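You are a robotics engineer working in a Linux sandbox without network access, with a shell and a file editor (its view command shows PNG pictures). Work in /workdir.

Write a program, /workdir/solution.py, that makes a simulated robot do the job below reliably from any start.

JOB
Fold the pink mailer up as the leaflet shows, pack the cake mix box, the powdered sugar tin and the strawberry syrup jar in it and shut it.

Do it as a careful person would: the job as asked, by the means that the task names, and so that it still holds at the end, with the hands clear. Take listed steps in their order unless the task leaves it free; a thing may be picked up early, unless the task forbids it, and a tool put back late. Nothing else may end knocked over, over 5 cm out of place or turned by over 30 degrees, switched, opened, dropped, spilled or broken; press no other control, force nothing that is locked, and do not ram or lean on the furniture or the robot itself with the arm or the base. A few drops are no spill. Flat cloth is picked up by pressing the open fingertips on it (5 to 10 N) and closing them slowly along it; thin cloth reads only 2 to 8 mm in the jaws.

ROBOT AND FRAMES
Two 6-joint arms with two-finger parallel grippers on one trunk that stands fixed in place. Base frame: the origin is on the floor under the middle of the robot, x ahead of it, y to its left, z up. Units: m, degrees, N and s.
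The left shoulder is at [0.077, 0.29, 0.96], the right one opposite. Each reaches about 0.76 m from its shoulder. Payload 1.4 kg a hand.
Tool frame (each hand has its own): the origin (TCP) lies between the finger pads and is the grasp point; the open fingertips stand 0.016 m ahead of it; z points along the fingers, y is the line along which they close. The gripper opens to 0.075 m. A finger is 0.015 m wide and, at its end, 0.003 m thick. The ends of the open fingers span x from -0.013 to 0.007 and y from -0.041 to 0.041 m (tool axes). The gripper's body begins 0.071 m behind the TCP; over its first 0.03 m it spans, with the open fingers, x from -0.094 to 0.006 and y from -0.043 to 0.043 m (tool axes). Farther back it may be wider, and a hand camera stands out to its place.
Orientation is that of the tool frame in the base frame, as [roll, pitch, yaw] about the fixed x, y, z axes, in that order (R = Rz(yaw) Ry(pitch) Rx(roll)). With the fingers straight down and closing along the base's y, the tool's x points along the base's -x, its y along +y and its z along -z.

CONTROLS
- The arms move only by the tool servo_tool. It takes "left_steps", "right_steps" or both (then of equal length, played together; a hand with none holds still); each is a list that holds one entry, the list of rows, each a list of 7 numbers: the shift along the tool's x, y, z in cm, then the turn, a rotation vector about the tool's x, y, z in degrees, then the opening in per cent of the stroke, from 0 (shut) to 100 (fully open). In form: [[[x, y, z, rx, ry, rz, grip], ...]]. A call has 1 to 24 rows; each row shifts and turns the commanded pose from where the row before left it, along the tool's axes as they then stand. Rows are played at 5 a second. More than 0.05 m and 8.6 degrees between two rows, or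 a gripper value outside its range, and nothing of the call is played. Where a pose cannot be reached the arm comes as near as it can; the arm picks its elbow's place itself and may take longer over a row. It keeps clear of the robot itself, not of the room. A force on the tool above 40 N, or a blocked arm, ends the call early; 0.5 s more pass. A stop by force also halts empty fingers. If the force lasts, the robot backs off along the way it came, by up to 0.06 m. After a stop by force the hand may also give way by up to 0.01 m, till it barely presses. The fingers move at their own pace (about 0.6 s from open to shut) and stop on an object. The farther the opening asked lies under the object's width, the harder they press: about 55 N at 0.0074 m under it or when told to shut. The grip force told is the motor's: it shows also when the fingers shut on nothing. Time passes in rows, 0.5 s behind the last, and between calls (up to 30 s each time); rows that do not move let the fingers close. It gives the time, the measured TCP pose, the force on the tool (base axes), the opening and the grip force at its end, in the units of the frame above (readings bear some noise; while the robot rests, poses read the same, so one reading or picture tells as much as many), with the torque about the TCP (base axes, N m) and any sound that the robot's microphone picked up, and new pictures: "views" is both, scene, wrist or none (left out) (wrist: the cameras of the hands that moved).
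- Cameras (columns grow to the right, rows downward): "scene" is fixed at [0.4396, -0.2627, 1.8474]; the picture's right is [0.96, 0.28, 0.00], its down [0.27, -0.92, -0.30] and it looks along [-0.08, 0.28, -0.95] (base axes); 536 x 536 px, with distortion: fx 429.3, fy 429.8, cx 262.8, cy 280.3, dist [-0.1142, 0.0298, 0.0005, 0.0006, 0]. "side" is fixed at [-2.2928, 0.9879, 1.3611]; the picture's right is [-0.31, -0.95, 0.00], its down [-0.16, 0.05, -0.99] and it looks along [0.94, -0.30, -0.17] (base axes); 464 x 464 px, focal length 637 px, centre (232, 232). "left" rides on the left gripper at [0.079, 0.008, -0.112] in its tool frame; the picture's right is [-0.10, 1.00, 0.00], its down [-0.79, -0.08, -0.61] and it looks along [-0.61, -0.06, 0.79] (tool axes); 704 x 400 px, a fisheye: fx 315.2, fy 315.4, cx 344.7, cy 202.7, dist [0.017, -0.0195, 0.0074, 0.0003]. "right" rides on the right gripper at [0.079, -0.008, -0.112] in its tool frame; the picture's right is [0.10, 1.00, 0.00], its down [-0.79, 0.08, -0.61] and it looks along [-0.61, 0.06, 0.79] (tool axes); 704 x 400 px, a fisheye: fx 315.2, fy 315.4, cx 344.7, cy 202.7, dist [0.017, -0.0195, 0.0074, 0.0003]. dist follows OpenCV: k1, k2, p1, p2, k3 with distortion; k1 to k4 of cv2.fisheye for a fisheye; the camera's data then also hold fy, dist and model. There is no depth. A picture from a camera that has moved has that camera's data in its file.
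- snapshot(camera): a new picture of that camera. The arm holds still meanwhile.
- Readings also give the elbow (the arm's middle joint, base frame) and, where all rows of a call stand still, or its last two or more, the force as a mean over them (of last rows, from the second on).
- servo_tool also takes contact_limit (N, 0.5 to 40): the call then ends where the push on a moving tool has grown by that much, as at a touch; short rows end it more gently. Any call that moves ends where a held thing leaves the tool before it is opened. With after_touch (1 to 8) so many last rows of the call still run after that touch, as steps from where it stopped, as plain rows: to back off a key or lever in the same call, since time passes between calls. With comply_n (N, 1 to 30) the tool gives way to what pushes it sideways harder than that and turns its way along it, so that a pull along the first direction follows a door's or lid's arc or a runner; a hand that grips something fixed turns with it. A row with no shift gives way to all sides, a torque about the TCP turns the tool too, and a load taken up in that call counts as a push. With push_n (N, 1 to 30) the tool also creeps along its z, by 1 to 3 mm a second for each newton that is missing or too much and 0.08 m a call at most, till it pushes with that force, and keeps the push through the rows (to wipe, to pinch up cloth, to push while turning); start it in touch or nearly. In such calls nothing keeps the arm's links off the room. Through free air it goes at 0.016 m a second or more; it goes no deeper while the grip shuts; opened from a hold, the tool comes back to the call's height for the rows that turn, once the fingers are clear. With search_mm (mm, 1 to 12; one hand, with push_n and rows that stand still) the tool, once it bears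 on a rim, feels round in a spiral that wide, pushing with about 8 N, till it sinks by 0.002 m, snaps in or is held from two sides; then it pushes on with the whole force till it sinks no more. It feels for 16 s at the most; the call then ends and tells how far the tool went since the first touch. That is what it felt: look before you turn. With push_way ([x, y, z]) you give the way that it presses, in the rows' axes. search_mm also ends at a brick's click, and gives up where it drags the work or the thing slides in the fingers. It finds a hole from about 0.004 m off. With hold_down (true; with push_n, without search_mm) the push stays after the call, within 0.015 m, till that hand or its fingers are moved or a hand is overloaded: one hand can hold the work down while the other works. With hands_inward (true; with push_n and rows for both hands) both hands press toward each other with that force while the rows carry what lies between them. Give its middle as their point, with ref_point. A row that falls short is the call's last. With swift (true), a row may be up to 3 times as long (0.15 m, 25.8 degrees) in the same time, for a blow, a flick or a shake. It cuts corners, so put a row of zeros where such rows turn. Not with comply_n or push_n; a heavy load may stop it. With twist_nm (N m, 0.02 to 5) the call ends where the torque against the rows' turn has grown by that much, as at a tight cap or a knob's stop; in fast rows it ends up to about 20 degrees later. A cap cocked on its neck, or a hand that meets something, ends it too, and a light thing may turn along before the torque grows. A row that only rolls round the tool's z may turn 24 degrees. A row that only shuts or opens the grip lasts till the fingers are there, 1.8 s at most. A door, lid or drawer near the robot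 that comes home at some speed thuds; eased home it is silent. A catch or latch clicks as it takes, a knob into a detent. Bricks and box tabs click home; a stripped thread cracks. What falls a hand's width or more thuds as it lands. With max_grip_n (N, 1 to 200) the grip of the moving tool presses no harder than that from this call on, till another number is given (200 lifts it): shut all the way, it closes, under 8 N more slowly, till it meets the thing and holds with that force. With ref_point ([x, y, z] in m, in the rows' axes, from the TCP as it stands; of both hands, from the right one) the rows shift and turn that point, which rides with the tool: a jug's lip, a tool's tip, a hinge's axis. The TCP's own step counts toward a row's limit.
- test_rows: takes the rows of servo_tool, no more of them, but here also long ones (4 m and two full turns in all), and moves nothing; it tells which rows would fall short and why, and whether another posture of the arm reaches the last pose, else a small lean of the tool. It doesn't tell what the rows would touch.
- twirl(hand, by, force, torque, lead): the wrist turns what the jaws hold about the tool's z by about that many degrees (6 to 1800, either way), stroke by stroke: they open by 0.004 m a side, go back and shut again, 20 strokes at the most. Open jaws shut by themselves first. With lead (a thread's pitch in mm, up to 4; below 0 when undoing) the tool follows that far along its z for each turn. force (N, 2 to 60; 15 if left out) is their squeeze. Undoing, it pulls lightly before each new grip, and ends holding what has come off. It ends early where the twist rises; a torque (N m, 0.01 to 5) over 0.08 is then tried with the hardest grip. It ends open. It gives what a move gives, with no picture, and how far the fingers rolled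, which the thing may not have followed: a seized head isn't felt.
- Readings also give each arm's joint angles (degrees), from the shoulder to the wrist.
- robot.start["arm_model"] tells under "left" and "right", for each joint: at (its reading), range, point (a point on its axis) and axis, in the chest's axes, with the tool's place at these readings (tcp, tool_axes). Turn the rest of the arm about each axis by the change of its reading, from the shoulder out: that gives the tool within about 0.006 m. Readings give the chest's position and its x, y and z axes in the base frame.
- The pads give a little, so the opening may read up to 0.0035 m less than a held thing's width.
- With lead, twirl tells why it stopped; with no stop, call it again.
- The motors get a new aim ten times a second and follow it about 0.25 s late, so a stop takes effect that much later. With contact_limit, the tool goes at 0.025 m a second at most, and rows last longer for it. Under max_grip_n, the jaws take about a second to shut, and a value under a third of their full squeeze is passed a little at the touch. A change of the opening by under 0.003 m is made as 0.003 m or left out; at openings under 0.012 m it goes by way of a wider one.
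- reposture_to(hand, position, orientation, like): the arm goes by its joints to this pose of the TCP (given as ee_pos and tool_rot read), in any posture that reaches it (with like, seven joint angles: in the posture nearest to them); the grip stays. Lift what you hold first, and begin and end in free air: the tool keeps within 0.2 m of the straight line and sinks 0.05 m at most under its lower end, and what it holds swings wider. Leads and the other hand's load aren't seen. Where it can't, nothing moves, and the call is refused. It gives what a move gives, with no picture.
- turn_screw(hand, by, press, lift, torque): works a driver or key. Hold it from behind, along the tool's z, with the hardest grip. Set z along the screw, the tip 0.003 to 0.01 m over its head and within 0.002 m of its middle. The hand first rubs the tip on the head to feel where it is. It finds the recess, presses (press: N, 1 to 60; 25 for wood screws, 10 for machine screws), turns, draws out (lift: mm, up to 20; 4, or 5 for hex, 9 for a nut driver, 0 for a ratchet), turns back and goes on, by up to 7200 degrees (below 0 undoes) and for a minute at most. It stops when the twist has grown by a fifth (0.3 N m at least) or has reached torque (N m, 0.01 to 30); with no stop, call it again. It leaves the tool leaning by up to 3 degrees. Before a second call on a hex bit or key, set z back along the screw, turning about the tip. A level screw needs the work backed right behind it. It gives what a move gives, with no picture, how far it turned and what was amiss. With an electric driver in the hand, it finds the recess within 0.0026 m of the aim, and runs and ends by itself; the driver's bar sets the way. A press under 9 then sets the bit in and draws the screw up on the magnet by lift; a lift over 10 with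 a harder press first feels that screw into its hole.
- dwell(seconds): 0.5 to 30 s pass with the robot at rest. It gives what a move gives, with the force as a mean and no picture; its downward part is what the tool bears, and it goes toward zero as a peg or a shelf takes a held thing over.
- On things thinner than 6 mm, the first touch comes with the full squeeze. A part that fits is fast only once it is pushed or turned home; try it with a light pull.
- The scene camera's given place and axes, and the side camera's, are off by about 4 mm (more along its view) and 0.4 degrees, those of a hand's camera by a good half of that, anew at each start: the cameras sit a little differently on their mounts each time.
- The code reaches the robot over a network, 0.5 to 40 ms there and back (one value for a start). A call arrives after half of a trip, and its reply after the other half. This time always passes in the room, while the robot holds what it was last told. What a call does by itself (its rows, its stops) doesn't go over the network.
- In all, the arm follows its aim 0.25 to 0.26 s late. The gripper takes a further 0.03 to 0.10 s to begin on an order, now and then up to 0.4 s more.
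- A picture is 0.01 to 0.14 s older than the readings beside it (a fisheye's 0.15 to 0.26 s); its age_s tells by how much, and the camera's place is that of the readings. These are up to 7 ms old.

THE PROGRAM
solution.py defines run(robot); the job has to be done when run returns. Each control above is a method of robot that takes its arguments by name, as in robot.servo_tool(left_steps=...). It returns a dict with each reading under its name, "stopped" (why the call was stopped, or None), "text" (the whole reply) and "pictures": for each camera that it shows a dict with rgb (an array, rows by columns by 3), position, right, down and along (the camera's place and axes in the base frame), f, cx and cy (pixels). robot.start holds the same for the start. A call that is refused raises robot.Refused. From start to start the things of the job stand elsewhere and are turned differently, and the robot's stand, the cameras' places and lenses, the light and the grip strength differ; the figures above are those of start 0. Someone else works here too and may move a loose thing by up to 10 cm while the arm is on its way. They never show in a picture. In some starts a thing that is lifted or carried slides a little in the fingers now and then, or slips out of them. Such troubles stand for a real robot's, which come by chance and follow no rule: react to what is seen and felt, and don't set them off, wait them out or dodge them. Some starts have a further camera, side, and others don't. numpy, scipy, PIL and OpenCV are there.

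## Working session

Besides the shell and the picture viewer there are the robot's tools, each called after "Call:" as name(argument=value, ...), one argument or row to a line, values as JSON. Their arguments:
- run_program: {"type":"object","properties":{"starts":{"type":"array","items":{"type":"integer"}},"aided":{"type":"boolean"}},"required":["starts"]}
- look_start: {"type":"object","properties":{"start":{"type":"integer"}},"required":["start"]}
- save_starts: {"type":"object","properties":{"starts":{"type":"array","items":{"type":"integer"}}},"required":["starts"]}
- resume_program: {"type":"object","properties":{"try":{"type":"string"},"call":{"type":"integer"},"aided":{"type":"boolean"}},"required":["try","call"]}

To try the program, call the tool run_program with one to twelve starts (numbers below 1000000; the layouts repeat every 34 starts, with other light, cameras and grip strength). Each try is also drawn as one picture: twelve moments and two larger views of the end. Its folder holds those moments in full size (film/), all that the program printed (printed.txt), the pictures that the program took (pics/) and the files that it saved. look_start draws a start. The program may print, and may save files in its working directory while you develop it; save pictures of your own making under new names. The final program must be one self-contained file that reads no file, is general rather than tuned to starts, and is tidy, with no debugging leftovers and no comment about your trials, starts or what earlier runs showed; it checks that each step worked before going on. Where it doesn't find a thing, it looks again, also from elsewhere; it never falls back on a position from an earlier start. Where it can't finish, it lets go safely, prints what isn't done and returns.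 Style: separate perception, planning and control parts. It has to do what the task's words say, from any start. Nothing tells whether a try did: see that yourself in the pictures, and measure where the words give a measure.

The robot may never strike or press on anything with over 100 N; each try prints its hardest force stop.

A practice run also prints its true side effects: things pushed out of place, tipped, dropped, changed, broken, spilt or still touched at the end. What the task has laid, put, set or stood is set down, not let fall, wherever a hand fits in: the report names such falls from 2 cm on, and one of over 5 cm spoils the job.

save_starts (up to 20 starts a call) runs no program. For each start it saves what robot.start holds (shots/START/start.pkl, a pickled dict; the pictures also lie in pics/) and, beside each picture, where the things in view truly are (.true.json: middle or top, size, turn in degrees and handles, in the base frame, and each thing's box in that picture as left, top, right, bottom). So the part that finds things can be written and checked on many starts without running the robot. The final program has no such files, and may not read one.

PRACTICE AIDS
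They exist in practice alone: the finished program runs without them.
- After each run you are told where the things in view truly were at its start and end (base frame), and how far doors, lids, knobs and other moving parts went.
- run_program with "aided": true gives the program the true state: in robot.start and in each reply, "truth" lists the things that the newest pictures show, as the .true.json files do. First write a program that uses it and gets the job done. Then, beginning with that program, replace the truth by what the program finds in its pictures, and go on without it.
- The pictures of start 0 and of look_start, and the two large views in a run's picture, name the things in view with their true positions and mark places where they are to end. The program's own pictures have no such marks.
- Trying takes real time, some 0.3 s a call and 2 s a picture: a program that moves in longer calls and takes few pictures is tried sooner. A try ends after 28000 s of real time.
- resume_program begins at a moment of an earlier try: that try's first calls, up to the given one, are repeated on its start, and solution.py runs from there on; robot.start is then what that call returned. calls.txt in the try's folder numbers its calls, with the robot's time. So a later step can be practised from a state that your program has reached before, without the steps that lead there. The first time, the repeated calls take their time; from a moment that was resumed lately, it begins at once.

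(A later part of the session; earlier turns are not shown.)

```bash
cd /workdir; cat src/i_control.py
```

```text
# ---------------------------------------------------------------------------------------------
# Control
# ---------------------------------------------------------------------------------------------

STIFFNESS = np.array([80, 80, 80, 10, 10, 10.]) * 1000      # N mm for each radian
BACKLASH = np.radians([.2, .12, .07, .08, .15, .04])
FRICTION = np.radians([.39, .5, .4, .85, .72, .8])
SAG = np.radians([0, -.15, -.2, 0, 0, 0])
MAX_ROWS, ROW = 24, (49, 8.5)
MAX_DODGES, DODGE = 4, 4        # so often a path may give way to the robot's own body, by so many mm


class Stopped(Trouble):
    """A move ended before its last row."""


class Barred(Stopped):
    """A move was ended before a row that the arms could not have followed."""


class Short(Stopped):
    """A move ended with a row that the arms did not follow."""


def read_pose(reply, hand):
    R = Rotation.from_euler('xyz', reply[hand + '_tool_rot'], degrees=True).as_matrix()
    return frame(R, np.array(reply[hand + '_ee_pos']) * 1000)


class Arm:
    """One arm: its readings, what it was last told, and the errors between readings and truth."""

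    def __init__(self, hand, reply):
        self.hand = hand
        self.errors = np.zeros(15)          # joint offsets, shift of the base, shift and turn of the camera
        self.command = read_pose(reply, hand)
        self.sense = np.zeros(6)            # the way in which each joint last moved
        self.trim = np.zeros(6)
        self.holding = False                # while it is, the jaws are told to shut
        self.load = np.zeros((0, 3))        # points on what it carries, in the tool frame
        self.weight = 0.0
        self.astray = False                 # whether the robot's command may differ from `command`
        self.read(reply)
        self.goal = Way(self.pose(), self.width)

    @property
    def offsets(self):
        return self.errors[:6]

    @property
    def base_error(self):
        return self.errors[6:9]

    def read(self, reply):
        self.q = joints_for(self.hand, read_pose(reply, self.hand))[0]
        self.force = np.array(reply[self.hand + '_force'])
        self.width = reply[self.hand + '_gripper_width'] * 1000
        lag = joints_for(self.hand, self.command)[0] - self.q
        self.slack = BACKLASH * np.clip(1.5 * lag / self.friction(self.q), -1, 1)

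    def pose_at(self, q, errors=None):
        errors = self.errors if errors is None else errors
        return shift(*errors[6:9]) @ forward(self.hand, q + errors[:6])

    def pose(self):
        """Where the tool truly is."""
        return self.pose_at(self.q - self.slack)

    def recalibrate(self, errors):
        """Takes on a new estimate of the errors; the arm's goal stays where it truly is."""
        q = self.joints(self.goal.pose)[0]
        self.errors = errors.copy()
        self.goal = replace(self.goal, pose=self.pose_at(q))

    def joints(self, pose):
        """The readings at which the tool truly has this pose, and their room to the limits."""
        q, room = joints_for(self.hand, shift(*-self.base_error) @ pose)
        q = q - self.offsets
        return q, min(room + 3, room_of(q))

    def friction(self, q, torques=0.0):
        """How far each joint trails its command; that grows with the load that it bears."""
        return FRICTION + 0.13 * np.abs(weight_torques(self.hand, q) - torques) / STIFFNESS

    def torques(self, q, w):
        """What the joints must add to press as the waypoint asks and to bear the load."""
        force = w.force + (0, 0, self.weight)
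        return jacobian(self.hand, q + self.offsets).T @ np.r_[force, np.cross(w.pose[:3, :3] @ w.at, w.force)]

    def aim(self, w):
        """The command that leads to a waypoint, led on by the joints' friction and by the force to be applied."""
        q = self.joints(w.pose)[0]
        sense = np.clip(self.sense + (q - self.joints(self.goal.pose)[0]) / np.radians(.15), -1, 1)
        self.trim[sense * self.sense <= 0] = 0
        self.sense, self.goal = sense, w
        torques = self.torques(q, w)
        lead = sense * (self.friction(q, torques) + BACKLASH) + SAG + self.trim + torques / STIFFNESS
        return forward(self.hand, np.clip(q + lead, LOW, HIGH))

    def rows(self, target, count):
        """So many rows that take the command to the target."""
        opening = 0 if self.holding else np.clip(self.goal.width / OPEN * 100, 0, 100)
        poses = [blend(self.command, target, t) for t in np.linspace(0, 1, count + 1)]
        steps = [inverse(a) @ b for a, b in zip(poses, poses[1:])]
        self.command = target
        return [[round(float(v), 5) for v in (*step[:3, 3] / 10, *turn_vector(step[:3, :3]), opening)] for step in steps]

    def miss(self):
        """By how much the goal's working point is missed."""
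        return apply(self.goal.pose, self.goal.at) - apply(self.pose(), self.goal.at)

    def busy(self):
        """Whether it holds or presses on something."""
        return self.holding or self.goal.force.any()

    def give(self):
        """By how many mm the working point sinks for each newton."""
        J = jacobian(self.hand, self.q)
        rise = J[2] + np.cross(J[3:].T, self.goal.pose[:3, :3] @ self.goal.at)[:, 2]
        return rise / STIFFNESS @ rise

    def lean_into_error(self):
        """Sets the lead of each joint that stands off its goal so that the next row takes it there."""
        error = self.joints(self.goal.pose)[0] - (self.q - self.slack)
        off = np.abs(error) > np.radians([.12, .12, .15, .25, .25, .4])
        short = off & (error * self.sense > 0.9 * np.abs(error))
        self.trim[short] += np.clip(0.8 * error[short], -.015, .015)
        self.trim[off & ~short] = 0
        self.sense[off] = np.sign(error[off])

    def memory(self):
        return self.command, self.goal, self.sense.copy(), self.trim.copy()

    def recall(self, memory):
        self.command, self.goal, self.sense, self.trim = memory

    def restart(self, command):
        """Goes on from where the arm is, after a move that was not played to its end."""
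        self.command, self.sense, self.trim = command, np.zeros(6), np.zeros(6)
        self.goal = Way(self.pose(), self.goal.width)


class Rig:
    """Moves the arms along waypoints."""

    def __init__(self, robot):
        self.robot = robot
        self.reply = robot.start
        self.arms = {hand: Arm(hand, self.reply) for hand in HANDS}
        self.clicks = 0

    def move(self, paths, step=15, hold=0, carrying=False, **options):
        """Plays paths (hand -> waypoints) together, in rows of `step` mm, then `hold` rows at rest. Rows that the
        arms could not follow are never sent: the path gives way a little there, or else the move ends before them."""
        ways = {hand: w + w[-1:] * hold for hand, w in self._divide(paths, step).items()}
        done, count, dodges = 0, len(next(iter(ways.values()))), 0
        while done < count:
            before = {hand: self.arms[hand].memory() for hand in ways}
            steps, served = self._rows(ways, done, count)
            short = re.findall(r'(?m)^(left|right).*?\(row (\d+): (.*)', self._call('test_rows', **steps)['text'])
            if short:
                for hand, memory in before.items():
                    self.arms[hand].recall(memory)
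                hand, row, cause = min(short, key=lambda s: int(s[1]))
                k, dodges = served[int(row) - 1], dodges + 1
                if dodges > MAX_DODGES:
                    count = k - 1
                else:
                    away = shift(*DODGE * self._escape(hand, {h: w[k] for h, w in ways.items()}, cause))
                    ways[hand][k:] = [replace(w, pose=away @ w.pose) for w in ways[hand][k:]]
                continue
            try:
                self._take(self._call('servo_tool', **steps, **options), paths)
                done = served[-1] + 1
            except self.robot.Refused as refusal:
                for hand, memory in before.items():
                    self.arms[hand].recall(memory)
                raise Barred(str(refusal)) from refusal
            except Stopped as stop:
                # Card that springs off a finger is told like a lost load.
                let_go = re.search(r'row (\d+).*left the tool', str(stop))
                if carrying or not let_go:
                    raise
                done = served[np.clip(int(let_go[1]) - 1, 0, len(served) - 1)]
        if dodges > MAX_DODGES:
            raise Barred('a pose is out of reach')

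    def _escape(self, hand, goals, cause):
        """The direction in which a hand's goal gains the most of the room that it lacks."""
        w, other = goals[hand], self.arms[OTHER[hand]]
        beside = [Stance(other, goals.get(other.hand, other.goal))]

        def room(by):
            stance = Stance(self.arms[hand], replace(w, pose=shift(*by) @ w.pose))
            return arms_gap([stance], beside) if 'other arm' in cause else stance.body_room() if 'body' in cause else stance.room

        return unit(np.array([room(by) - room(-by) for by in 4 * np.eye(3)]))

    def _call(self, control, **arguments):
        reply = getattr(self.robot, control)(**arguments)
        self.clicks += sum(line.count('click') for line in reply['text'].splitlines() if line.startswith('heard'))
        return reply

    def _rows(self, ways, first, count):
        """The rows of one call from waypoint `first` on, and the waypoint that each row serves."""
        rows, served = {hand: [] for hand in ways}, []
        for k in range(first, count):
            if len(served) > MAX_ROWS - 4:
                break
            aims = {hand: self.arms[hand].aim(path[k]) for hand, path in ways.items()}
            parts = int(max(max(np.divide(apart(self.arms[hand].command, aim), ROW)) for hand, aim in aims.items())) + 1
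            for hand, aim in aims.items():
                rows[hand] += self.arms[hand].rows(aim, parts)
            served += [k] * parts
        return {hand + '_steps': [r] for hand, r in rows.items()}, served

    def steer(self, hand, ways, beside, most=3.5, **options):
        """Takes a hand that works against card through the waypoints one by one, and makes up by up to
        `most` N for the height that it misses. `beside` gives the other hand's path for each waypoint."""
        arm, extra = self.arms[hand], 0.0
        for w in ways:
            self.move({hand: [replace(w, force=w.force + (0, 0, extra))], **beside(w)}, **options)
            miss = arm.miss()
            if miss[2] < -14 or np.linalg.norm(miss) > 28:
                raise Trouble('a hand is caught on something')
            extra = np.clip(extra + 0.6 * miss[2] / arm.give(), -most, most)
            self.trace(hand, [extra])  # dev

    def _divide(self, paths, step):
        paths = {hand: [self.arms[hand].goal] + list(ways) for hand, ways in paths.items()}
        count = max(map(len, paths.values()))
        paths = {hand: ways + ways[-1:] * (count - len(ways)) for hand, ways in paths.items()}
        progress = [0]
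        for k in range(count - 1):
            spans = [(*apart(w[k].pose, w[k + 1].pose), np.linalg.norm(w[k].force - w[k + 1].force)) for w in paths.values()]
            progress.append(progress[-1] + max((np.array(spans) / (step, min(0.3 * step, 6.5), 3)).max(), 1e-3))
        marks = np.linspace(0, progress[-1], int(np.ceil(progress[-1])) + 1)[1:]
        places = [(min(int(p), count - 2), p) for p in np.interp(marks, progress, range(count))]
        return {hand: [blend_ways(w[k], w[k + 1], p - k) for k, p in places] for hand, w in paths.items()}

    def _take(self, reply, hands):
        self.reply = reply
        for arm in self.arms.values():
            arm.read(reply)
        if reply['stopped'] or 'short' in reply['text']:
            for hand in hands:
                self.arms[hand].restart(read_pose(reply, hand))
                self.arms[hand].astray = True
            raise Stopped(reply['stopped']) if reply['stopped'] else Short('a pose could not be reached')

    def realign(self, hand):
        """In free air, tells an arm its command outright, if a stop has left it in doubt or the arm is far off its goal."""
        arm = self.arms[hand]
        if arm.astray or max(np.divide(apart(arm.pose(), arm.goal.pose), (15, 4))) > 1:
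            print('REALIGN', hand, arm.astray, vec(apart(arm.pose(), arm.goal.pose)))  # dev
            try:
                turned = Rotation.from_matrix(arm.command[:3, :3]).as_euler('xyz', degrees=True)
                reply = self._call('reposture_to', hand=hand, position=(arm.command[:3, 3] / 1000).tolist(), orientation=turned.tolist(),
                                   like=list(self.reply[hand + '_joint angles']))
            except self.robot.Refused:
                return
            arm.astray = False
            self._take(reply, [hand])

    def wait(self):
        self._take(self._call('dwell', seconds=0.5), ())

    def picture(self, hand):
        return self._call('snapshot', camera=hand)['pictures'][hand]

    def settle(self, hands, within=1.5, tries=3):
        """Works off what friction leaves between the hands and their goals."""
        for _ in range(tries):
            off = [hand for hand in hands if np.linalg.norm(self.arms[hand].miss()) > within]
            if not off:
                return
            for hand in off:
                self.arms[hand].lean_into_error()
            self.move({hand: [self.arms[hand].goal] for hand in off}, hold=1)

    def relax(self, hand):
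        """Takes the force off a hand, and then tells it to stay just where it is."""
        arm = self.arms[hand]
        if arm.goal.force.any():
            self.move({hand: [arm.goal.moved(arm.goal.pose)]})
        arm.restart(arm.command)
        self.move({hand: [arm.goal]})

    def grip(self, hand, width, force=200, hold=0):
        """Sets the jaws and leaves the arm as it is; gives the width that they reach. They open only on an arm that does not press."""
        arm = self.arms[hand]
        if width and arm.holding and (arm.goal.force.any() or apart(arm.command, read_pose(self.reply, hand))[1] > 2.2):
            self.relax(hand)
        arm.holding, arm.goal = width == 0, replace(arm.goal, width=width)
        arm.load, arm.weight = np.zeros((0, 3)), 0.0
        try:
            self.move({hand: [arm.goal]}, hold=hold, max_grip_n=force)
        except Stopped:
            self.move({hand: [arm.goal]}, hold=hold, max_grip_n=force)
        for _ in range(3):
            if self.reply[hand + '_grip_force'] > 0.5 * min(force, 40) or abs(arm.width - width) < 2.5:
                break
            self.move({hand: [arm.goal]}, hold=1)
        if arm.holding:
            arm.goal = replace(arm.goal, width=arm.width)
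        return arm.width
```

```bash
cd /workdir; sed -n 1,260p src/j_moves.py
```

```text
# ---------------------------------------------------------------------------------------------
# Control: the moves
# ---------------------------------------------------------------------------------------------

PIN_TRIES = ((9, 0), (9, 1), (9, 2.5), (8, 2.5), (8, 4))        # the squeeze, and the pull that is added, in N


class Hands:
    """Makes the planned moves, each after a look from right above its place."""

    def __init__(self, rig):
        self.rig, self.arms, self.move = rig, rig.arms, rig.move
        self.planner = Planner(rig.arms)
        self.eyes = Eyes(rig, self.planner)

    @property
    def mailer(self):
        return self.planner.mailer

    def go(self, goals, **options):
        """Takes the hands to their goals through free air. If a route is barred or there is none,
        another one is sought, for which an idle hand may be parked."""
        idle = {hand: PARKED[hand] for hand in HANDS if hand != self.planner.keeper and not self.arms[hand].busy()}
        for attempt in range(5):
            route = self.planner.route({**idle, **goals} if attempt % 2 else goals, attempt)
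            try:
                if route:
                    self.move(route, step=40, hold=2, **options)
                    break
            except (Barred, Short):
                for hand in route:
                    self.rig.realign(hand)
        else:
            raise Barred('no free route for the arms')
        for hand in route:
            self.rig.realign(hand)

    def reach(self, paths):
        """Goes to the first waypoints, with an idle hand out of the way of them all."""
        goals = {hand: ways[0] for hand, ways in paths.items()}
        for hand, ways in paths.items():
            other = self.arms[OTHER[hand]]
            if other.hand not in (*paths, self.planner.keeper) and arms_gap(self.planner.rate(hand, ways)[1], [Stance(other, other.goal)]) < 3:
                goals[other.hand] = PARKED[other.hand]
        self.go(goals)

    def watch(self, target, **wish):
        """Pictures of the place at `target`, taken with the hands that are free."""
        paths = viewing_plan(self.planner, target, **wish).ways(self.mailer)
        return self.look(paths) if paths else []

    def glance(self, target, swing, pitch, far):
        """A picture of the place at `target`, taken with the hand that is best placed."""
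        paths = self.planner.best([o for hand in HANDS for o in viewing_options(hand, target, swing, pitch, 0, far)]).ways(self.mailer)
        return self.look(paths) if paths else []

    def look(self, paths):
        """Pictures from the paths' first waypoints, or from as near to them as the hands get."""
        try:
            self.reach(paths)
        except Stopped:
            self.rig.wait()
        return [self.eyes.view(hand) for hand in paths]

    def survey(self, *loose):
        """Looks at the mailer, from other sides if need be. The `loose` creases may stand at any angle."""
        for swing, pitch, far, reach in ((0, 8, 340, 130), (25, 20, 400, 130), (-25, 0, 400, 180), (0, 15, 470, 260)):
            views = self.watch(apply(self.mailer.pose, (0, 15, 25)), swing=swing, pitch=pitch, far=far)
            if views and self.eyes.follow(views, loose, reach):
                return views
        raise Trouble('the mailer is not to be seen')

    def approach(self, planning, *args):
        """Plans a move, goes to where it begins and looks from there. Gives each hand's waypoints as they then are due."""
        for attempt in range(4):
            plan = planning(self.planner, *args)
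            if not plan.options:
                raise Trouble('the hands do not reach there')
            planned = plan.ways(self.mailer)
            self.note('%s%s %.2f' % (planning.__name__[:-5], ''.join(h[0].upper() for h in planned), plan.value), *[w[1] for w in planned.values()])  # dev
            self.reach(planned)
            seen = self.eyes.follow([self.eyes.view(hand) for hand in planned], reach=90)
            due = plan.ways(self.mailer)
            if not seen and attempt == 0:
                self.survey()
            elif all(max(np.divide(apart(a.pose, b.pose), (15, 8))) < 1 for hand in due for a, b in zip(planned[hand], due[hand])):
                return due
        raise Trouble('the mailer does not stay in its place')

    def let_go(self, hand):
        """Takes the force off, opens the jaws a little and draws them back till they are clear."""
        arm = self.arms[hand]
        if self.planner.keeper == hand:
            self.planner.keeper = None
        self.rig.relax(hand)
        self.rig.grip(hand, min(OPEN, max(arm.width + 12, 28)))
        here = arm.goal
        ends = [here.moved(here.pose, z=-back).moved(np.eye(4), z=up) for back, up in ((40, 0), (60, 0), (80, 0), (25, 45), (60, 30), (0, 70))]
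        end = max(ends, key=lambda w: self.planner.rate(hand, [replace(w, room=20)])[0])
        self.move({hand: [here.moved(here.pose, z=-20), end]}, step=20)

    def withdraw(self, hands=None):
        """Frees the hands that are near things; without `hands`, all but one that keeps hold of the mailer."""
        for hand in hands or [h for h in HANDS if h != self.planner.keeper]:
            arm = self.arms[hand]
            if arm.holding or Stance(arm, Way(arm.pose(), arm.width)).clearance(self.mailer, self.planner.blocks, (), 20) < 1:
                try:
                    self.let_go(hand)
                except Stopped:
                    pass
        self.eyes.pushed(8, 3, 2)

    def slide(self, paths, press, pull):
        """Presses shut fingertips on a flat thing and takes it along. The arms are soft, so they have to
        `pull` as hard as friction asks; a single hand pulls on, a little harder each time, till it is there."""
        level = np.eye(4)
        self.move({hand: [ways[1].moved(level, z=8)] for hand, ways in paths.items()})
        self.rig.settle(list(paths), 4, 2)
        self.move({hand: [ways[1].moved(level), ways[1].pressing(level, (0, 0, -press))] for hand, ways in paths.items()}, step=10)
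        pulled = {}
        for hand, ways in paths.items():
            along = apply(ways[-2].pose, tip()) - apply(ways[1].pose, tip())
            pulled[hand] = [w.pressing(level, pull * along / max(np.linalg.norm(along), 15) - (0, 0, press)) for w in ways[2:-1]]
        self.move(pulled, step=10, hold=1)
        for hand in paths if len(paths) == 1 else ():
            self.catch_up(hand, 0.7 * press)
        self.note('slid', level, *paths, truth=1)  # dev
        ends = {hand: ways[-2].moved(level, *-self.arms[hand].miss()[:2]) for hand, ways in paths.items()}
        self.move({hand: [w.pressing(level, (0, 0, -press)), w, w.moved(level, z=45)] for hand, w in ends.items()}, step=15)

    def catch_up(self, hand, most):
        """Adds to a hand's sideways force, up to `most` N, till it has reached its goal."""
        arm = self.arms[hand]
        for _ in range(8):
            lag = arm.miss() * (1, 1, 0)
            force = arm.goal.force + lag / max(np.linalg.norm(lag) / 2.5, 13)
            if np.linalg.norm(lag) < 9 or np.linalg.norm(force[:2]) > most or abs(arm.miss()[2]) > 15:
                return
            self.move({hand: [replace(arm.goal, force=force)]}, hold=1)

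    def drag(self, target):
        """Slides the mailer with both hands. It slips a little under them, so they aim beyond the target."""
        self.slide(self.approach(drag_plan, blend(self.mailer.pose, target, 1.12)), DRAG_PRESS, 0.5 * DRAG_PRESS)
        self.eyes.pushed(10, 4, 0.5, target)

    def hover(self, plan, block):
        """Goes to where a one-handed move on a thing begins, and looks whether it still stands there,
        which shut jaws may hide. Gives the hand and its waypoints."""
        if not plan.options:
            raise Trouble(f'the hands do not reach the {block.name}')
        (hand, planned), = plan.ways(self.mailer).items()
        self.note('%s %s %.2f' % (plan.options[0].make.__name__[:-5] + hand[0].upper(), block.name, plan.value), planned[1], planned[-1])  # dev
        self.reach({hand: planned})
        if self.eyes.find(block, [self.eyes.view(hand)], 20, 8, 7 * (block.name != 'board')) <= SURE and planned[0].width:
            raise Trouble(f'the {block.name} is no longer in its place')
        due = plan.ways(self.mailer)[hand]
        room, room_before = (min(self.arms[hand].joints(w.pose)[1] for w in ways) for ways in (due, planned))
        if room < min(room_before, 3) - 3:
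            raise Trouble(f'the {block.name} is farther off than it seemed')
        return hand, due

    def shove(self, by):
        """Shifts the board, with all that stands on it."""
        hand, ways = self.hover(shove_plan(self.planner, by), self.planner.block('board'))
        self.slide({hand: ways}, BOARD_PRESS, 0.17 * BOARD_PRESS)
        for block in riders(self.planner):
            block.pose = shift(*by) @ block.pose

    def nudge(self, good, plan):
        """Turns the cake box with a push."""
        hand, (over, start, end) = self.hover(plan, good)
        self.move({hand: [start.moved(good.pose, z=20)]}, hold=1)
        self.rig.settle([hand], 3)
        self.move({hand: [start, end]}, step=8, hold=1)
        self.move({hand: [blend_ways(end, start, 0.3).moved(good.pose), over]}, step=20)

    def carry(self, target):
        """Slides the mailer by a wall."""
        hand = self.planner.keeper
        if not hand:
            (hand, ways), = self.approach(carry_plan, target).items()
            self.move({hand: [ways[1]]}, hold=1)
            self.rig.settle([hand], 2)
            if self.rig.grip(hand, 0) < 1.2:
                raise Trouble('the jaws missed the wall')
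        arm, M = self.arms[hand], self.mailer.pose
        grasp = inverse(M) @ arm.pose()
        self.move({hand: [Way(blend(M, target, t) @ shift(z=2) @ grasp) for t in np.linspace(0, 1, 5)] + [Way(target @ grasp)]}, step=12, hold=1)
        self.eyes.pushed(5, 3, 0.5, arm.pose() @ inverse(grasp))
        if not self.planner.keeper:
            self.let_go(hand)

    def pinch_lift(self, name):
        """Takes a flat panel from crease to edge and tips it up, so that its edge stays off the table.
        The hand bears toward the crease, so that the outer tip slides and the inner one does not."""
        (hand, ways), = self.approach(pinch_lift_plan, name).items()
        press, bias, squeeze = {'back ear': (16, 4, 10), 'inner': (20, 5, 12), 'front': (24, 6, 13)}[kind(name)]
        arm, down, E, top = self.arms[hand], ways[1], self.mailer.crease(name), ways[-1].angles[name]
        inner, length = np.sign(down.at[1]), PANELS[name].length
        for again in (True, False):
            self.move({hand: [down.moved(E, z=9)]})
            self.rig.settle([hand])
            self.move({hand: [down, down.pressing(E, (0, 0, -0.6 * press), tip(8 * inner)),
                              down.pressing(E, (0, bias, -press), tip(inner * down.width / 3))]}, step=6)
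            held = self.rig.grip(hand, 0, squeeze)
            self.note('shut', E, hand)  # dev
            if not again or not length - 22 < held < length - 9:
                break
            self.rig.grip(hand, held + 4)
            self.move({hand: [arm.goal.moved(E, z=9)]})
            down = down.moved(E, y=length - 4 - held)
        pivot = E @ shift(*apply(inverse(E) @ arm.pose(), tip(inner * held / 2))[:2], CARD)

        def rolled(angle, force):
            pose = pivot @ frame(rx(-angle)) @ inverse(pivot) @ down.pose
            return Way(pose).pressing(E, (0, bias * (force / press) ** 3, -force), tip(inner * (held / 2 + 8)))

        reached = 0
        for angles in ((5, 16), (27,), ((top + 27) / 2, top)):
            if arm.width > length - 14:
                self.move({hand: [rolled(a, np.interp(a, [20, 60], [press, 0.6 * press])) for a in angles]}, step=14, hold=2 * (top in angles))
                reached = angles[-1]
        self.note('top %d' % reached, E, hand)  # dev
        self.move({hand: [rolled(0.45 * reached, 0.5 * press), rolled(0.4 * reached, 0)]}, step=20)
        width = min(OPEN, max(held + 8, 20))
        self.rig.grip(hand, width)
        self.move({hand: [replace(rolled(0.3 * reached, 0), width=width).moved(E, z=60)]}, step=20)
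        self.eyes.expect({name: max(0.45 * (reached - 12), 0)}, 8)

    def scoop(self, name, crush=0):
        """Folds a lifted panel well past upright while the other hand holds the blank down."""
        (hand, ways), (other, holding) = self.approach(scoop_plan, name).items()
        E, hold, press, last = self.mailer.crease(name), holding[2], -holding[1].force[2], ways[-1].angles[name]
        self.move({hand: [ways[1].moved(E, z=8)], other: [hold.moved(E, z=9)]})
        self.rig.settle([hand], 2)
        self.rig.settle([other], 4, 2)
        self.note('above', E, hand, other)  # dev
        self.move({hand: [ways[1]], other: [hold, holding[1]]}, step=8)
        self.move({hand: [ways[1].moved(E, y=7), ways[2]]}, step=8)
        self.move({hand: ways[3:], other: [replace(hold, force=np.r_[-0.6 * w.force[:2], -press]) for w in ways[3:]]}, step=12, hold=4)
        self.note('fold', E, hand, other, truth=1)  # dev
        back = [replace(w.moved(E), width=48) for w in ways[:1:-1] if w.angles[name] > 86]
        back = {hand: back + [back[-1].moved(E, y=-6, z=55)]}
        if np.linalg.norm(self.arms[hand].miss()) > 28:
            raise Trouble('a hand is caught on something')
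        if crush:
            self.move({hand: [ways[-1].pressing(E, (0, 1.5, -9))]})
            self.move({other: [hold, holding[0]]}, step=20)
            self.overfold(hand, crush)
            self.move(back, step=20)
        else:
            self.move({**back, other: [hold.pressing(E, (0, 0, -8))]}, step=25)
            self.move({other: [hold, holding[0]]}, step=20)
        self.eyes.expect({name: 87 if crush else 0.59 * (last - 12)}, 6)

    def overfold(self, hand, force):
        """The other hand joins the one that has folded the front wall, and each presses it down with this force."""
        E, pressed, other = self.mailer.crease('front'), self.arms[hand].goal, OTHER[hand]
        self.eyes.expect({'front': 138}, 6)
        plan = overfold_plan(self.planner.supposing(keeper=hand), -np.sign(apply(inverse(E), pressed.pose[:3, 3])[0]))
```

```bash
cd /workdir; for d in runs/096_start*; do echo $d; grep -h "  tuck" $d/log.txt | tail -5 | cut -c1-150; done; grep -n "def way" -A22 src/f*.py | head -60; grep -n "def hold_ways" -A28 src/f1_steps.py
```

```text
runs/096_start247
     tuck  L e(-3,-1,-2) F(0,2,1) w45.5 g3 | fl=114
     tuck  L e(-2,1,0) F(-2,-1,2) w49.6 g1 | li=67 fl=104
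     tuck  L e(-2,1,-1) F(-2,-1,1) w56.6 g1 | li=77 fl=100
     tuck  L e(-2,2,-2) F(1,2,2) w56.6 g1 | li=88 fl=92
     tuck  L e(-6,-5,-8) F(1,3,6) w57.0 g2 | li=91 fl=89
runs/096_start263
     tuck  L e(-2,1,-1) F(1,2,1) w46.3 g3 | fl=120
     tuck  L e(-2,2,0) F(-1,0,1) w49.5 g3 | li=68 fl=107
     tuck  L e(-2,3,-2) F(-2,-1,1) w55.8 g1 | li=78 fl=100
     tuck  L e(-2,3,0) F(0,1,3) w58.9 g1 | li=88 fl=92
     tuck  L e(-3,-2,-5) F(-1,1,8) w59.2 g2 | li=91 fl=89
runs/096_start272
     tuck  L e(0,1,-1) F(1,2,0) w45.6 g3 | fl=114
     tuck  L e(0,2,1) F(-1,0,2) w49.6 g1 | li=69 fl=104
     tuck  L e(0,3,-2) F(-1,-1,1) w55.8 g0 | li=79 fl=99
     tuck  L e(1,2,-4) F(1,3,2) w58.8 g0 | li=91 fl=89
     tuck  L e(1,0,-5) F(2,2,10) w59.0 g2 | 
runs/096_start277
     tuck  L e(-2,-1,-2) F(1,1,0) w45.4 g2 | fl=118
     tuck  L e(-1,1,-2) F(0,-1,1) w50.3 g0 | li=69 fl=104
     tuck  L e(-1,2,-3) F(-1,-1,2) w56.4 g1 | li=79 fl=99
     tuck  L e(-2,2,-2) F(1,2,1) w56.4 g1 | li=88 fl=92
     tuck  L e(-5,-4,-6) F(1,1,5) w56.5 g2 | li=91 fl=89
runs/096_start282
     tuck  L e(-2,0,-3) F(1,1,1) w46.5 g3 | li=65 fl=115
     tuck  L e(0,2,0) F(-1,-1,2) w50.3 g1 | fl=104
     tuck  L e(-1,3,0) F(0,0,1) w56.4 g1 | li=75 fl=101
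     tuck  L e(-2,2,-1) F(1,2,2) w56.4 g0 | li=87 fl=93
     tuck  L e(-5,-8,-8) F(1,1,5) w56.6 g2 | li=91 fl=89
runs/096_start283
     tuck  L e(0,-1,-2) F(2,1,2) w45.8 g2 | fl=112
     tuck  L e(0,1,0) F(-1,-1,3) w49.7 g1 | li=68 fl=104
     tuck  L e(1,2,-1) F(-2,0,1) w56.9 g1 | li=77 fl=100
     tuck  L e(-1,2,-1) F(1,2,2) w56.8 g1 | li=87 fl=92
     tuck  L e(-4,-6,-7) F(-1,2,6) w57.0 g2 | li=91 fl=89
runs/096_start284
     tuck  L e(-1,-1,-1) F(0,3,0) w46.4 g3 | fl=113
     tuck  L e(0,1,0) F(-1,-1,2) w49.2 g1 | li=68 fl=104
     tuck  L e(0,1,0) F(0,-1,2) w55.4 g1 | li=77 fl=100
     tuck  L e(0,2,1) F(2,0,2) w58.4 g0 | li=87 fl=93
     tuck  L e(-4,-7,-7) F(1,2,5) w58.8 g1 | li=91 fl=89
runs/096_start287
     tuck  R e(0,-2,-2) F(0,1,1) w46.4 g3 | fl=110
     tuck  R e(0,1,2) F(1,-1,1) w49.4 g0 | li=66 fl=104
     tuck  R e(0,1,-1) F(1,0,2) w56.6 g1 | li=76 fl=100
     tuck  R e(0,0,-2) F(-1,2,2) w56.6 g1 | li=88 fl=92
     tuck  R e(2,-7,-9) F(0,1,7) w57.0 g1 | li=91 fl=89
runs/096_start288
     tuck  L e(-2,-4,-3) F(0,1,0) w46.0 g2 | li=69 fl=104
     tuck  L e(-2,-1,0) F(-1,0,3) w49.0 g1 | 
     tuck  L e(-2,1,0) F(-2,0,1) w55.3 g1 | li=77 fl=100
     tuck  L e(-2,0,-1) F(1,2,2) w58.3 g0 | li=88 fl=92
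     tuck  L e(-6,-8,-7) F(0,2,5) w58.5 g2 | li=91 fl=89
runs/096_start290
     tuck  L e(-2,-1,-1) F(1,2,0) w45.0 g3 | fl=115
     tuck  L e(-1,2,1) F(-1,0,1) w49.0 g1 | li=66 fl=104
     tuck  L e(-1,2,0) F(-1,-1,2) w56.2 g0 | li=75 fl=101
     tuck  L e(-2,0,-1) F(0,2,3) w56.2 g0 | li=86 fl=93
     tuck  L e(-5,-8,-9) F(0,3,4) w56.2 g2 | li=91 fl=89
runs/096_start292
     tuck  L e(-1,-1,-1) F(0,2,0) w47.0 g3 | fl=110
     tuck  L e(0,2,2) F(-1,0,2) w49.7 g1 | fl=104
     tuck  L e(-1,2,-1) F(-1,0,1) w56.9 g1 | li=78 fl=100
     tuck  L e(-1,1,0) F(1,2,2) w56.9 g1 | li=88 fl=92
     tuck  L e(-5,-8,-6) F(0,2,5) w57.1 g2 | li=91 fl=89
runs/096_start293
     tuck  L e(-2,-4,-5) F(0,0,0) w45.5 g2 | fl=105
     tuck  L e(0,0,0) F(-1,-2,2) w48.7 g1 | 
     tuck  L e(0,2,-1) F(-1,-2,3) w54.8 g0 | li=77 fl=100
     tuck  L e(-2,-1,-2) F(1,3,3) w57.9 g1 | li=87 fl=93
     tuck  L e(-5,-10,-9) F(0,2,5) w58.0 g1 | li=91 fl=89
src/f0_planning.py:31:def way(F, point, camera, lean=(0, 0), width=0, finger=0, **more):
src/f0_planning.py-32-    """Fingers down at a point of frame F. The camera lies toward the heading `camera`, and the hand's
src/f0_planning.py-33-    top leans by `lean` toward x and y. `finger` picks the tip that is placed: 1, -1, or 0 for the middle."""
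src/f0_planning.py-34-    at = tip(finger * width / 2)
src/f0_planning.py-35-    R = turn((-lean[1], lean[0], 0)) @ rz(camera + 180) @ DOWN
src/f0_planning.py-36-    return Way(F @ frame(R, np.array(point) - R @ at), width, at=at, **more)
src/f0_planning.py-37-
src/f0_planning.py-38-
src/f0_planning.py-39-class Stance:
src/f0_planning.py-40-    """An arm at a waypoint, with what is needed to measure its clearance."""
src/f0_planning.py-41-
src/f0_planning.py-42-    def __init__(self, arm, w):
src/f0_planning.py-43-        (q, self.room), self.mount = arm.joints(w.pose), MOUNT[arm.hand]
src/f0_planning.py-44-        self.pose, self.width, self.load, self.spare = w.pose, w.width, arm.load, max(w.room - 12, 0) / 2
src/f0_planning.py-45-        self.true = balls(links(arm.hand, q + arm.offsets), w.width) + arm.base_error
src/f0_planning.py-46-        if w.force.any():
src/f0_planning.py-47-            q = q + arm.torques(q, w) / STIFFNESS
src/f0_planning.py-48-            self.room = min(self.room, room_of(q) + 2)
src/f0_planning.py-49-        self.read = balls(links(arm.hand, q), w.width)
src/f0_planning.py-50-
src/f0_planning.py-51-    def ease(self):
src/f0_planning.py-52-        """Room to the joint limits and to the robot's body: 1 is ample, 0 is none."""
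src/f0_planning.py-53-        return min(self.room / 7, self.body_room())
--
src/f0_planning.py:105:    def ways(self, mailer):
src/f0_planning.py-106-        return self.make(mailer, *self.args)
src/f0_planning.py-107-
src/f0_planning.py-108-
src/f0_planning.py-109-@dataclass
src/f0_planning.py-110-class Plan:
src/f0_planning.py-111-    """The options that were chosen, one a hand. Its value is the room that they leave, less their cost."""
src/f0_planning.py-112-    value: float
src/f0_planning.py-113-    options: tuple = ()
src/f0_planning.py-114-
src/f0_planning.py:115:    def ways(self, mailer):
src/f0_planning.py-116-        return {option.hand: option.ways(mailer) for option in self.options}
src/f0_planning.py-117-
src/f0_planning.py-118-
src/f0_planning.py-119-class Planner:
src/f0_planning.py-120-    """Rates and chooses ways for the arms among the mailer and the blocks."""
src/f0_planning.py-121-
src/f0_planning.py-122-    def __init__(self, arms):
src/f0_planning.py-123-        self.arms = arms
src/f0_planning.py-124-        self.mailer = None
src/f0_planning.py-125-        self.blocks = []
src/f0_planning.py-126-        self.table = None       # lines round the part of the table that things were seen to stand on
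src/f0_planning.py-127-        self.keeper = None      # the hand that keeps hold of the mailer
src/f0_planning.py-128-        self.floor = -0.6       # the least value of a plan
src/f0_planning.py-129-
src/f0_planning.py-130-    def block(self, name):
src/f0_planning.py-131-        for block in self.blocks:
src/f0_planning.py-132-            if block.name == name:
src/f0_planning.py-133-                return block
src/f0_planning.py-134-        raise Trouble(f'the {name} was not found')
src/f0_planning.py-135-
src/f0_planning.py-136-    def supposing(self, **changes):
src/f0_planning.py-137-        planner = copy(self)
79:def hold_ways(mailer, place, camera, lean, press, states):
80-    """Shut fingertips that press on the card while the creases pass through `states`."""
81-    down = press_way(mailer.pose @ shift(z=CARD), place, camera, lean, ('base', ('outer', 1), ('outer', -1)))
82-    return [down.moved(mailer.pose, z=45), down.pressing(mailer.pose, (0, 0, -press))] + [replace(down, angles=s) for s in states]
83-
84-
85-def hold_options(F, hand, places, make, *args, tilts=(22, 40), step=0.05):
86-    """Options for pressing at one of the places in frame F; each place costs `step` more than the one before."""
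87-    toward = np.degrees(np.arctan2(*apply(inverse(F), MOUNT[hand])[1::-1]))
88-    leans = [(0, 0)] + list(product(tilts, (0, 35, -35, 70, -70, 105, -105)))
89-    return [Option(0.004 * tilt + step * k, hand, make, place, toward + camera, (tilt * cos(toward + side), tilt * sin(toward + side)), *args)
90-            for (k, place), (tilt, side), camera in product(enumerate(places), leans, (0, 50, -50, 95, -95))
91-            if tilt < 30 or abs(wrap(side - camera)) <= 125]
92-
93-
94-def scoop_plan(planner, name):
95-    if name == 'front':
96-        places, last, holds, press = (55, -55, 30, -30), 142, [(x, 22) for x in (0, 35, -35, 65, -65)], 22
97-    else:
98-        places, last, holds, press = (0,), 163, [(name[1] * x, y) for x, y in [(-30, 80), (0, 40), (-60, 40), (60, 0), (0, 0)]], 12
99-    states = [{name: a} for a in (planner.mailer.angle(name), 90, 120, last)]
100-    workers = [Option(0.004 * abs(lean) + 0.02 * k, hand, scoop_ways, name, along, camera, lean, last)
101-               for hand, camera, lean, (k, along) in product(HANDS, (0, 180), (0, 15, -15, 30, -30), enumerate(places))]
102-    return planner.best_pair(workers, [o for hand in HANDS for o in hold_options(planner.mailer.pose, hand, holds, hold_ways, press, states)])
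103-
104-
105-def overfold_ways(mailer, along, camera, lean):
106-    """Shut fingertips that help to press the front wall down, past the angle at which its ears meet the sides."""
107-    E = mailer.crease('front')
```

```bash
cd /workdir; cat src/f0_planning.py
```

```text
# ---------------------------------------------------------------------------------------------
# Planning: poses, clearance, routes
# ---------------------------------------------------------------------------------------------

@dataclass
class Way:
    """A waypoint of one hand."""
    pose: np.ndarray
    width: float = 0
    force: np.ndarray = field(default_factory=lambda: np.zeros(3))     # pressed on the world, base axes
    at: np.ndarray = field(default_factory=tip)                        # where it acts, tool frame
    angles: dict = field(default_factory=dict)                         # creases as they then stand
    touch: tuple = ()                                                  # panels that the fingers may meet
    room: float = 12                                                   # the clearance that is ample here
    shy: float = 0                                                     # how much more is kept to the open lid
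    carry: np.ndarray = field(default_factory=lambda: np.eye(4))       # how the mailer has then been moved

    def moved(self, F, x=0, y=0, z=0):
        """The same waypoint, shifted along the axes of frame F and without force."""
        return replace(self, pose=shift(*F[:3, :3] @ (x, y, z)) @ self.pose, force=np.zeros(3))

    def pressing(self, F, force, at=None):
        return replace(self, force=F[:3, :3] @ np.array(force, float), at=self.at if at is None else at)


def blend_ways(a, b, t):
    return replace(b, pose=blend(a.pose, b.pose, t), width=a.width + (b.width - a.width) * t,
                   force=a.force + (b.force - a.force) * t, at=a.at + (b.at - a.at) * t)


def way(F, point, camera, lean=(0, 0), width=0, finger=0, **more):
    """Fingers down at a point of frame F. The camera lies toward the heading `camera`, and the hand's
    top leans by `lean` toward x and y. `finger` picks the tip that is placed: 1, -1, or 0 for the middle."""
    at = tip(finger * width / 2)
    R = turn((-lean[1], lean[0], 0)) @ rz(camera + 180) @ DOWN
    return Way(F @ frame(R, np.array(point) - R @ at), width, at=at, **more)


class Stance:
    """An arm at a waypoint, with what is needed to measure its clearance."""

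    def __init__(self, arm, w):
        (q, self.room), self.mount = arm.joints(w.pose), MOUNT[arm.hand]
        self.pose, self.width, self.load, self.spare = w.pose, w.width, arm.load, max(w.room - 12, 0) / 2
        self.true = balls(links(arm.hand, q + arm.offsets), w.width) + arm.base_error
        if w.force.any():
            q = q + arm.torques(q, w) / STIFFNESS
            self.room = min(self.room, room_of(q) + 2)
        self.read = balls(links(arm.hand, q), w.width)

    def ease(self):
        """Room to the joint limits and to the robot's body: 1 is ample, 0 is none."""
        return min(self.room / 7, self.body_room())

    def body_room(self):
        """Room to the trunk's plate and to the arm's own foot."""
        over = np.concatenate([self.read, self.true])[:, ::2] - (160, 868)
        plate = np.where(over.max(1) > 0, np.hypot(*np.maximum(over, 0).T), over.max(1)) - np.tile(RADII, 2)
        foot = np.linalg.norm((self.read - self.mount).clip((-np.inf, -np.inf, 20)) - (0, 0, 20), axis=1) - RADII
        return min((plate.min() + 4) / 14, (foot[:HAND_BALLS + 5].min() - 55) / 20)

    def clearance(self, mailer, blocks=(), touch=(), wanted=12, shy=0):
        """Room to the table, the mailer and the blocks, in parts of what is wanted. An upright lid counts as `shy` mm thicker."""
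        hand = hand_points(self.width)
        points = np.vstack([apply(self.pose, np.vstack([hand, self.load])), self.true[HAND_BALLS:]])
        radii = np.r_[np.zeros(len(hand) + len(self.load)), RADII[HAND_BALLS:]]
        frames = np.array(list(mailer.frames().values()) + [b.pose for b in blocks])
        edges = np.concatenate([EDGES] + [[b.edges] for b in blocks])
        middle, half = np.array([(CARD / 2, 0)] * len(EDGES) + [(b.size[2] / 2,) * 2 for b in blocks]).T[:, :, None]
        local = (points - frames[:, None, :3, 3]) @ frames[:, :3, :3]
        beside = (local[..., :2] @ edges[..., :2].transpose(0, 2, 1) + edges[:, None, :, 2]).max(-1)
        gaps = np.hypot(beside.clip(0), (np.abs(local[..., 2] - middle) - half).clip(0)) - radii
        gaps[LID_PANELS] -= shy * (mailer.angle('back') > 45)
        height = points[:, 2] - radii - TABLE - CARD
        if touch:
            fingers = np.arange(len(points)) < (len(hand) if 'palm' in touch else 2 * len(FINGER))
            flat = (frames[:, 2, 2] > 0.99) & (np.abs(frames[:, 2, 3] - TABLE) < 10)
            met = [i for i, name in enumerate(NAMES + [b.name for b in blocks]) if name in touch or (flat[i] and name in PANELS)]
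            gaps[np.ix_(met, fingers)] = np.inf
            height[fingers] += np.where(hand[fingers[:len(hand)], 2] > -20, np.inf, 4)
        return min(gaps.min() - 3, height.min()) / wanted


def arms_gap(one, other):
    """Room between stances of the two arms, as the controller reckons it and as it truly is."""
    least = np.inf
    for side in ('read', 'true'):
        a, b = (np.vstack([getattr(s, side) for s in stances]) for stances in (one, other))
        least = min(least, (cdist(a, b) - np.tile(RADII, len(one))[:, None] - np.tile(RADII, len(other))).min())
    return (least + 3 - one[0].spare - other[0].spare) / 15


PARKED = {hand: way(np.eye(4), (250, 400 * s, 980), 180 + 20 * s) for hand, s in zip(HANDS, SIDES)}


class Option:
    """One way of making a move: its cost, the hand, and how its waypoints follow from the mailer."""

    whim = 0.0      # how much chance adds to the costs, so that a move that has failed is made in another way
    random = np.random.default_rng(0)

    def __init__(self, cost, hand, make, *args):
        self.cost, self.hand, self.make, self.args = cost + Option.whim * Option.random.random(), hand, make, args

    def ways(self, mailer):
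        return self.make(mailer, *self.args)


@dataclass
class Plan:
    """The options that were chosen, one a hand. Its value is the room that they leave, less their cost."""
    value: float
    options: tuple = ()

    def ways(self, mailer):
        return {option.hand: option.ways(mailer) for option in self.options}


class Planner:
    """Rates and chooses ways for the arms among the mailer and the blocks."""

    def __init__(self, arms):
        self.arms = arms
        self.mailer = None
        self.blocks = []
        self.table = None       # lines round the part of the table that things were seen to stand on
        self.keeper = None      # the hand that keeps hold of the mailer
        self.floor = -0.6       # the least value of a plan

    def block(self, name):
        for block in self.blocks:
            if block.name == name:
                return block
        raise Trouble(f'the {name} was not found')

    def supposing(self, **changes):
        planner = copy(self)
        vars(planner).update(changes)
        return planner

    def rate(self, hand, ways, beat=-np.inf):
        """The least room along the waypoints (1 at most), and their stances. Gives up below `beat`."""
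        stances, worst = [], 1.0
        for w in ways:
            stances.append(Stance(self.arms[hand], w))
            worst = min(worst, stances[-1].ease())
            if worst <= beat:
                return worst, stances
        for w, stance in zip(ways, stances):
            mailer = Mailer(w.carry @ self.mailer.pose, {**self.mailer.angles, **w.angles})
            worst = min(worst, stance.clearance(mailer, self.blocks, w.touch, w.room, w.shy))
            if worst <= beat:
                break
        return worst, stances

    def best(self, options, beside=(), floor=None, rated=None):
        """The plan of the best option. `beside` are stances of the other arm; `rated` keeps ratings from call to call."""
        plan = Plan(self.floor if floor is None else floor)
        if self.keeper and not beside:
            beside = [Stance(self.arms[self.keeper], self.arms[self.keeper].goal)]
        for option in sorted(options, key=lambda o: o.cost):
            if 1 - option.cost <= plan.value:
                break
            if option.hand == self.keeper:
                continue
            if rated is None:
                room, stances = self.rate(option.hand, option.ways(self.mailer), plan.value + option.cost)
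            else:
                if option not in rated:
                    rated[option] = self.rate(option.hand, option.ways(self.mailer), plan.value + option.cost)
                room, stances = rated[option]
            if beside and room - option.cost > plan.value:
                room = min(room, arms_gap(stances, beside))
            if room - option.cost > plan.value:
                plan = Plan(room - option.cost, (option,))
        return plan

    def best_pair(self, workers, helpers):
        """The plan of the best of the workers' options together with one of the helpers' for the other hand."""
        ranked, rated, plan = [], {}, Plan(self.floor)
        for option in workers:
            room, stances = self.rate(option.hand, option.ways(self.mailer), self.floor + option.cost)
            ranked.append((room - option.cost, option, stances))
        for own, option, stances in sorted(ranked, key=lambda r: -r[0]):
            if own <= plan.value:
                break
            helps = self.best([o for o in helpers if o.hand != option.hand], stances, plan.value, rated)
            if helps.options:
                plan = Plan(min(own, helps.value), (option, *helps.options))
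        return plan

    def route(self, goals, attempt=0):
        """Waypoints that take the hands in `goals` there through free air: hand -> list, of equal lengths; or None."""
        rng = np.random.default_rng(attempt)
        for extra, wanted in ((0, 20), (4, 14)) if attempt == 0 else ((4, 25), (4, 14), (6, 10), (10, 6)):
            nodes = {hand: self._stops(hand, goals.get(hand), extra, rng) for hand in HANDS}
            legs = {}
            path = self._search(nodes, lambda a, b: self._free(nodes, legs, a, b, wanted))
            if path:
                return {hand: [w for a, b in zip(path, path[1:]) for w in legs[hand, a[k], b[k]][0]]
                        for k, hand in enumerate(HANDS) if hand in goals}
        return None

    def _stops(self, hand, goal, extra, rng):
        """Joint angles and widths of the start, the goal and places to pass by."""
        arm = self.arms[hand]
        ends = [arm.goal] + ([goal] if goal else [])
        passes = []
        if goal:
            for end in ends:
                passes += [end.moved(np.eye(4), z=60), end.moved(end.pose, z=-60), end.moved(end.pose, z=-50).moved(np.eye(4), z=110)]
                folded = np.r_[arm.joints(end.pose)[0][0], arm.joints(PARKED[hand].pose)[0][1:]]
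                passes.append(Way(arm.pose_at(folded), end.width))
            passes.append(replace(PARKED[hand], width=goal.width))
            for k in range(extra):
                near = blend(ends[k % 2].pose, PARKED[hand].pose, rng.uniform(0, 0.7))
                passes.append(Way(shift(*rng.normal((0, 0, 50), 50)) @ near, ends[k % 2].width))
        stops = [(*arm.joints(w.pose), w.width) for w in ends + passes]
        return [(q, width) for k, (q, room, width) in enumerate(stops) if k < len(ends) or room > 3]

    @staticmethod
    def _search(nodes, free):
        """Shortest path over pairs of stops; legs are tested only when they are about to be used."""
        Q = [np.array([q for q, _ in nodes[hand]]) for hand in HANDS]
        cost = [np.abs((q[:, None] - q) * (1, 1, 1, .6, .6, .4)).max(-1) for q in Q]
        pairs = list(product(*(range(len(q)) for q in Q)))
        goal = tuple(min(1, len(q) - 1) for q in Q)

        def length(a, b):
            parts = [cost[k][a[k], b[k]] for k in (0, 1)]
            return max(parts) + 0.3 * min(parts) + 0.05

        queue, seen = [(0, 0, [(0, 0)])], set()
        while queue:
            _, gone, path = heappop(queue)
            if path[-1] in seen or (len(path) > 1 and not free(*path[-2:])):
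                continue
            if path[-1] == goal:
                return path
            seen.add(path[-1])
            for pair in pairs:
                if pair not in seen:
                    far = gone + length(path[-1], pair)
                    heappush(queue, (far + length(pair, goal), far, path + [pair]))
        return None

    def _free(self, nodes, legs, a, b, wanted, count=12):
        for k, hand in enumerate(HANDS):
            if (hand, a[k], b[k]) not in legs:
                arm, (qa, wa), (qb, wb) = self.arms[hand], nodes[hand][a[k]], nodes[hand][b[k]]
                ways = [Way(arm.pose_at(qa + (qb - qa) * t), wa + (wb - wa) * t) for t in np.linspace(0, 1, count + 1)]
                stances = [Stance(arm, w) for w in ways]
                ends = a[k] == 0, b[k] == 1
                ok = a[k] == b[k] or (self._keeps([2 * s.ease() for s in stances], *ends) and self._clear(arm, ways, ends, wanted))
                legs[hand, a[k], b[k]] = ways[1:], stances, ok
        (_, left, left_ok), (_, right, right_ok) = (legs[hand, a[k], b[k]] for k, hand in enumerate(HANDS))
        gaps = [arms_gap([one], [other]) * 15 / wanted for one, other in zip(left, right)] if left_ok and right_ok else None
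        return bool(gaps) and self._keeps(gaps, a == (0, 0), all(k == min(1, len(nodes[hand]) - 1) for k, hand in zip(b, HANDS)))

    def _clear(self, arm, ways, ends, wanted):
        """Whether an arm keeps off the things on a leg, which is tried at short intervals."""
        length = sum(apart(a.pose, b.pose) @ np.array([1, 2]) for a, b in zip(ways, ways[1:]))
        parts = np.linspace(0, 1, 2 + int(length / 450))[1:]
        ways = ways[:1] + [blend_ways(a, b, t) for a, b in zip(ways, ways[1:]) for t in parts]
        rooms = [Stance(arm, w).clearance(self.mailer, self.blocks, (), wanted, 0.6 * wanted) for w in ways]
        return self._keeps(rooms, *ends, max(1.5, length / 110))

    @staticmethod
    def _keeps(rooms, from_start, to_goal, gain=1.5):
        """Whether a leg keeps its room. At the route's ends it may have as little as they have; it has to `gain` so much over its length."""
        needed = np.ones(len(rooms))
        fade = np.linspace(0, gain, len(rooms))
        if from_start:
            needed = np.minimum(needed, rooms[0] - 0.1 + fade)
        if to_goal:
            needed = np.minimum(needed, rooms[-1] - 0.1 + fade[::-1])
        return bool((np.array(rooms) >= needed).all())
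```

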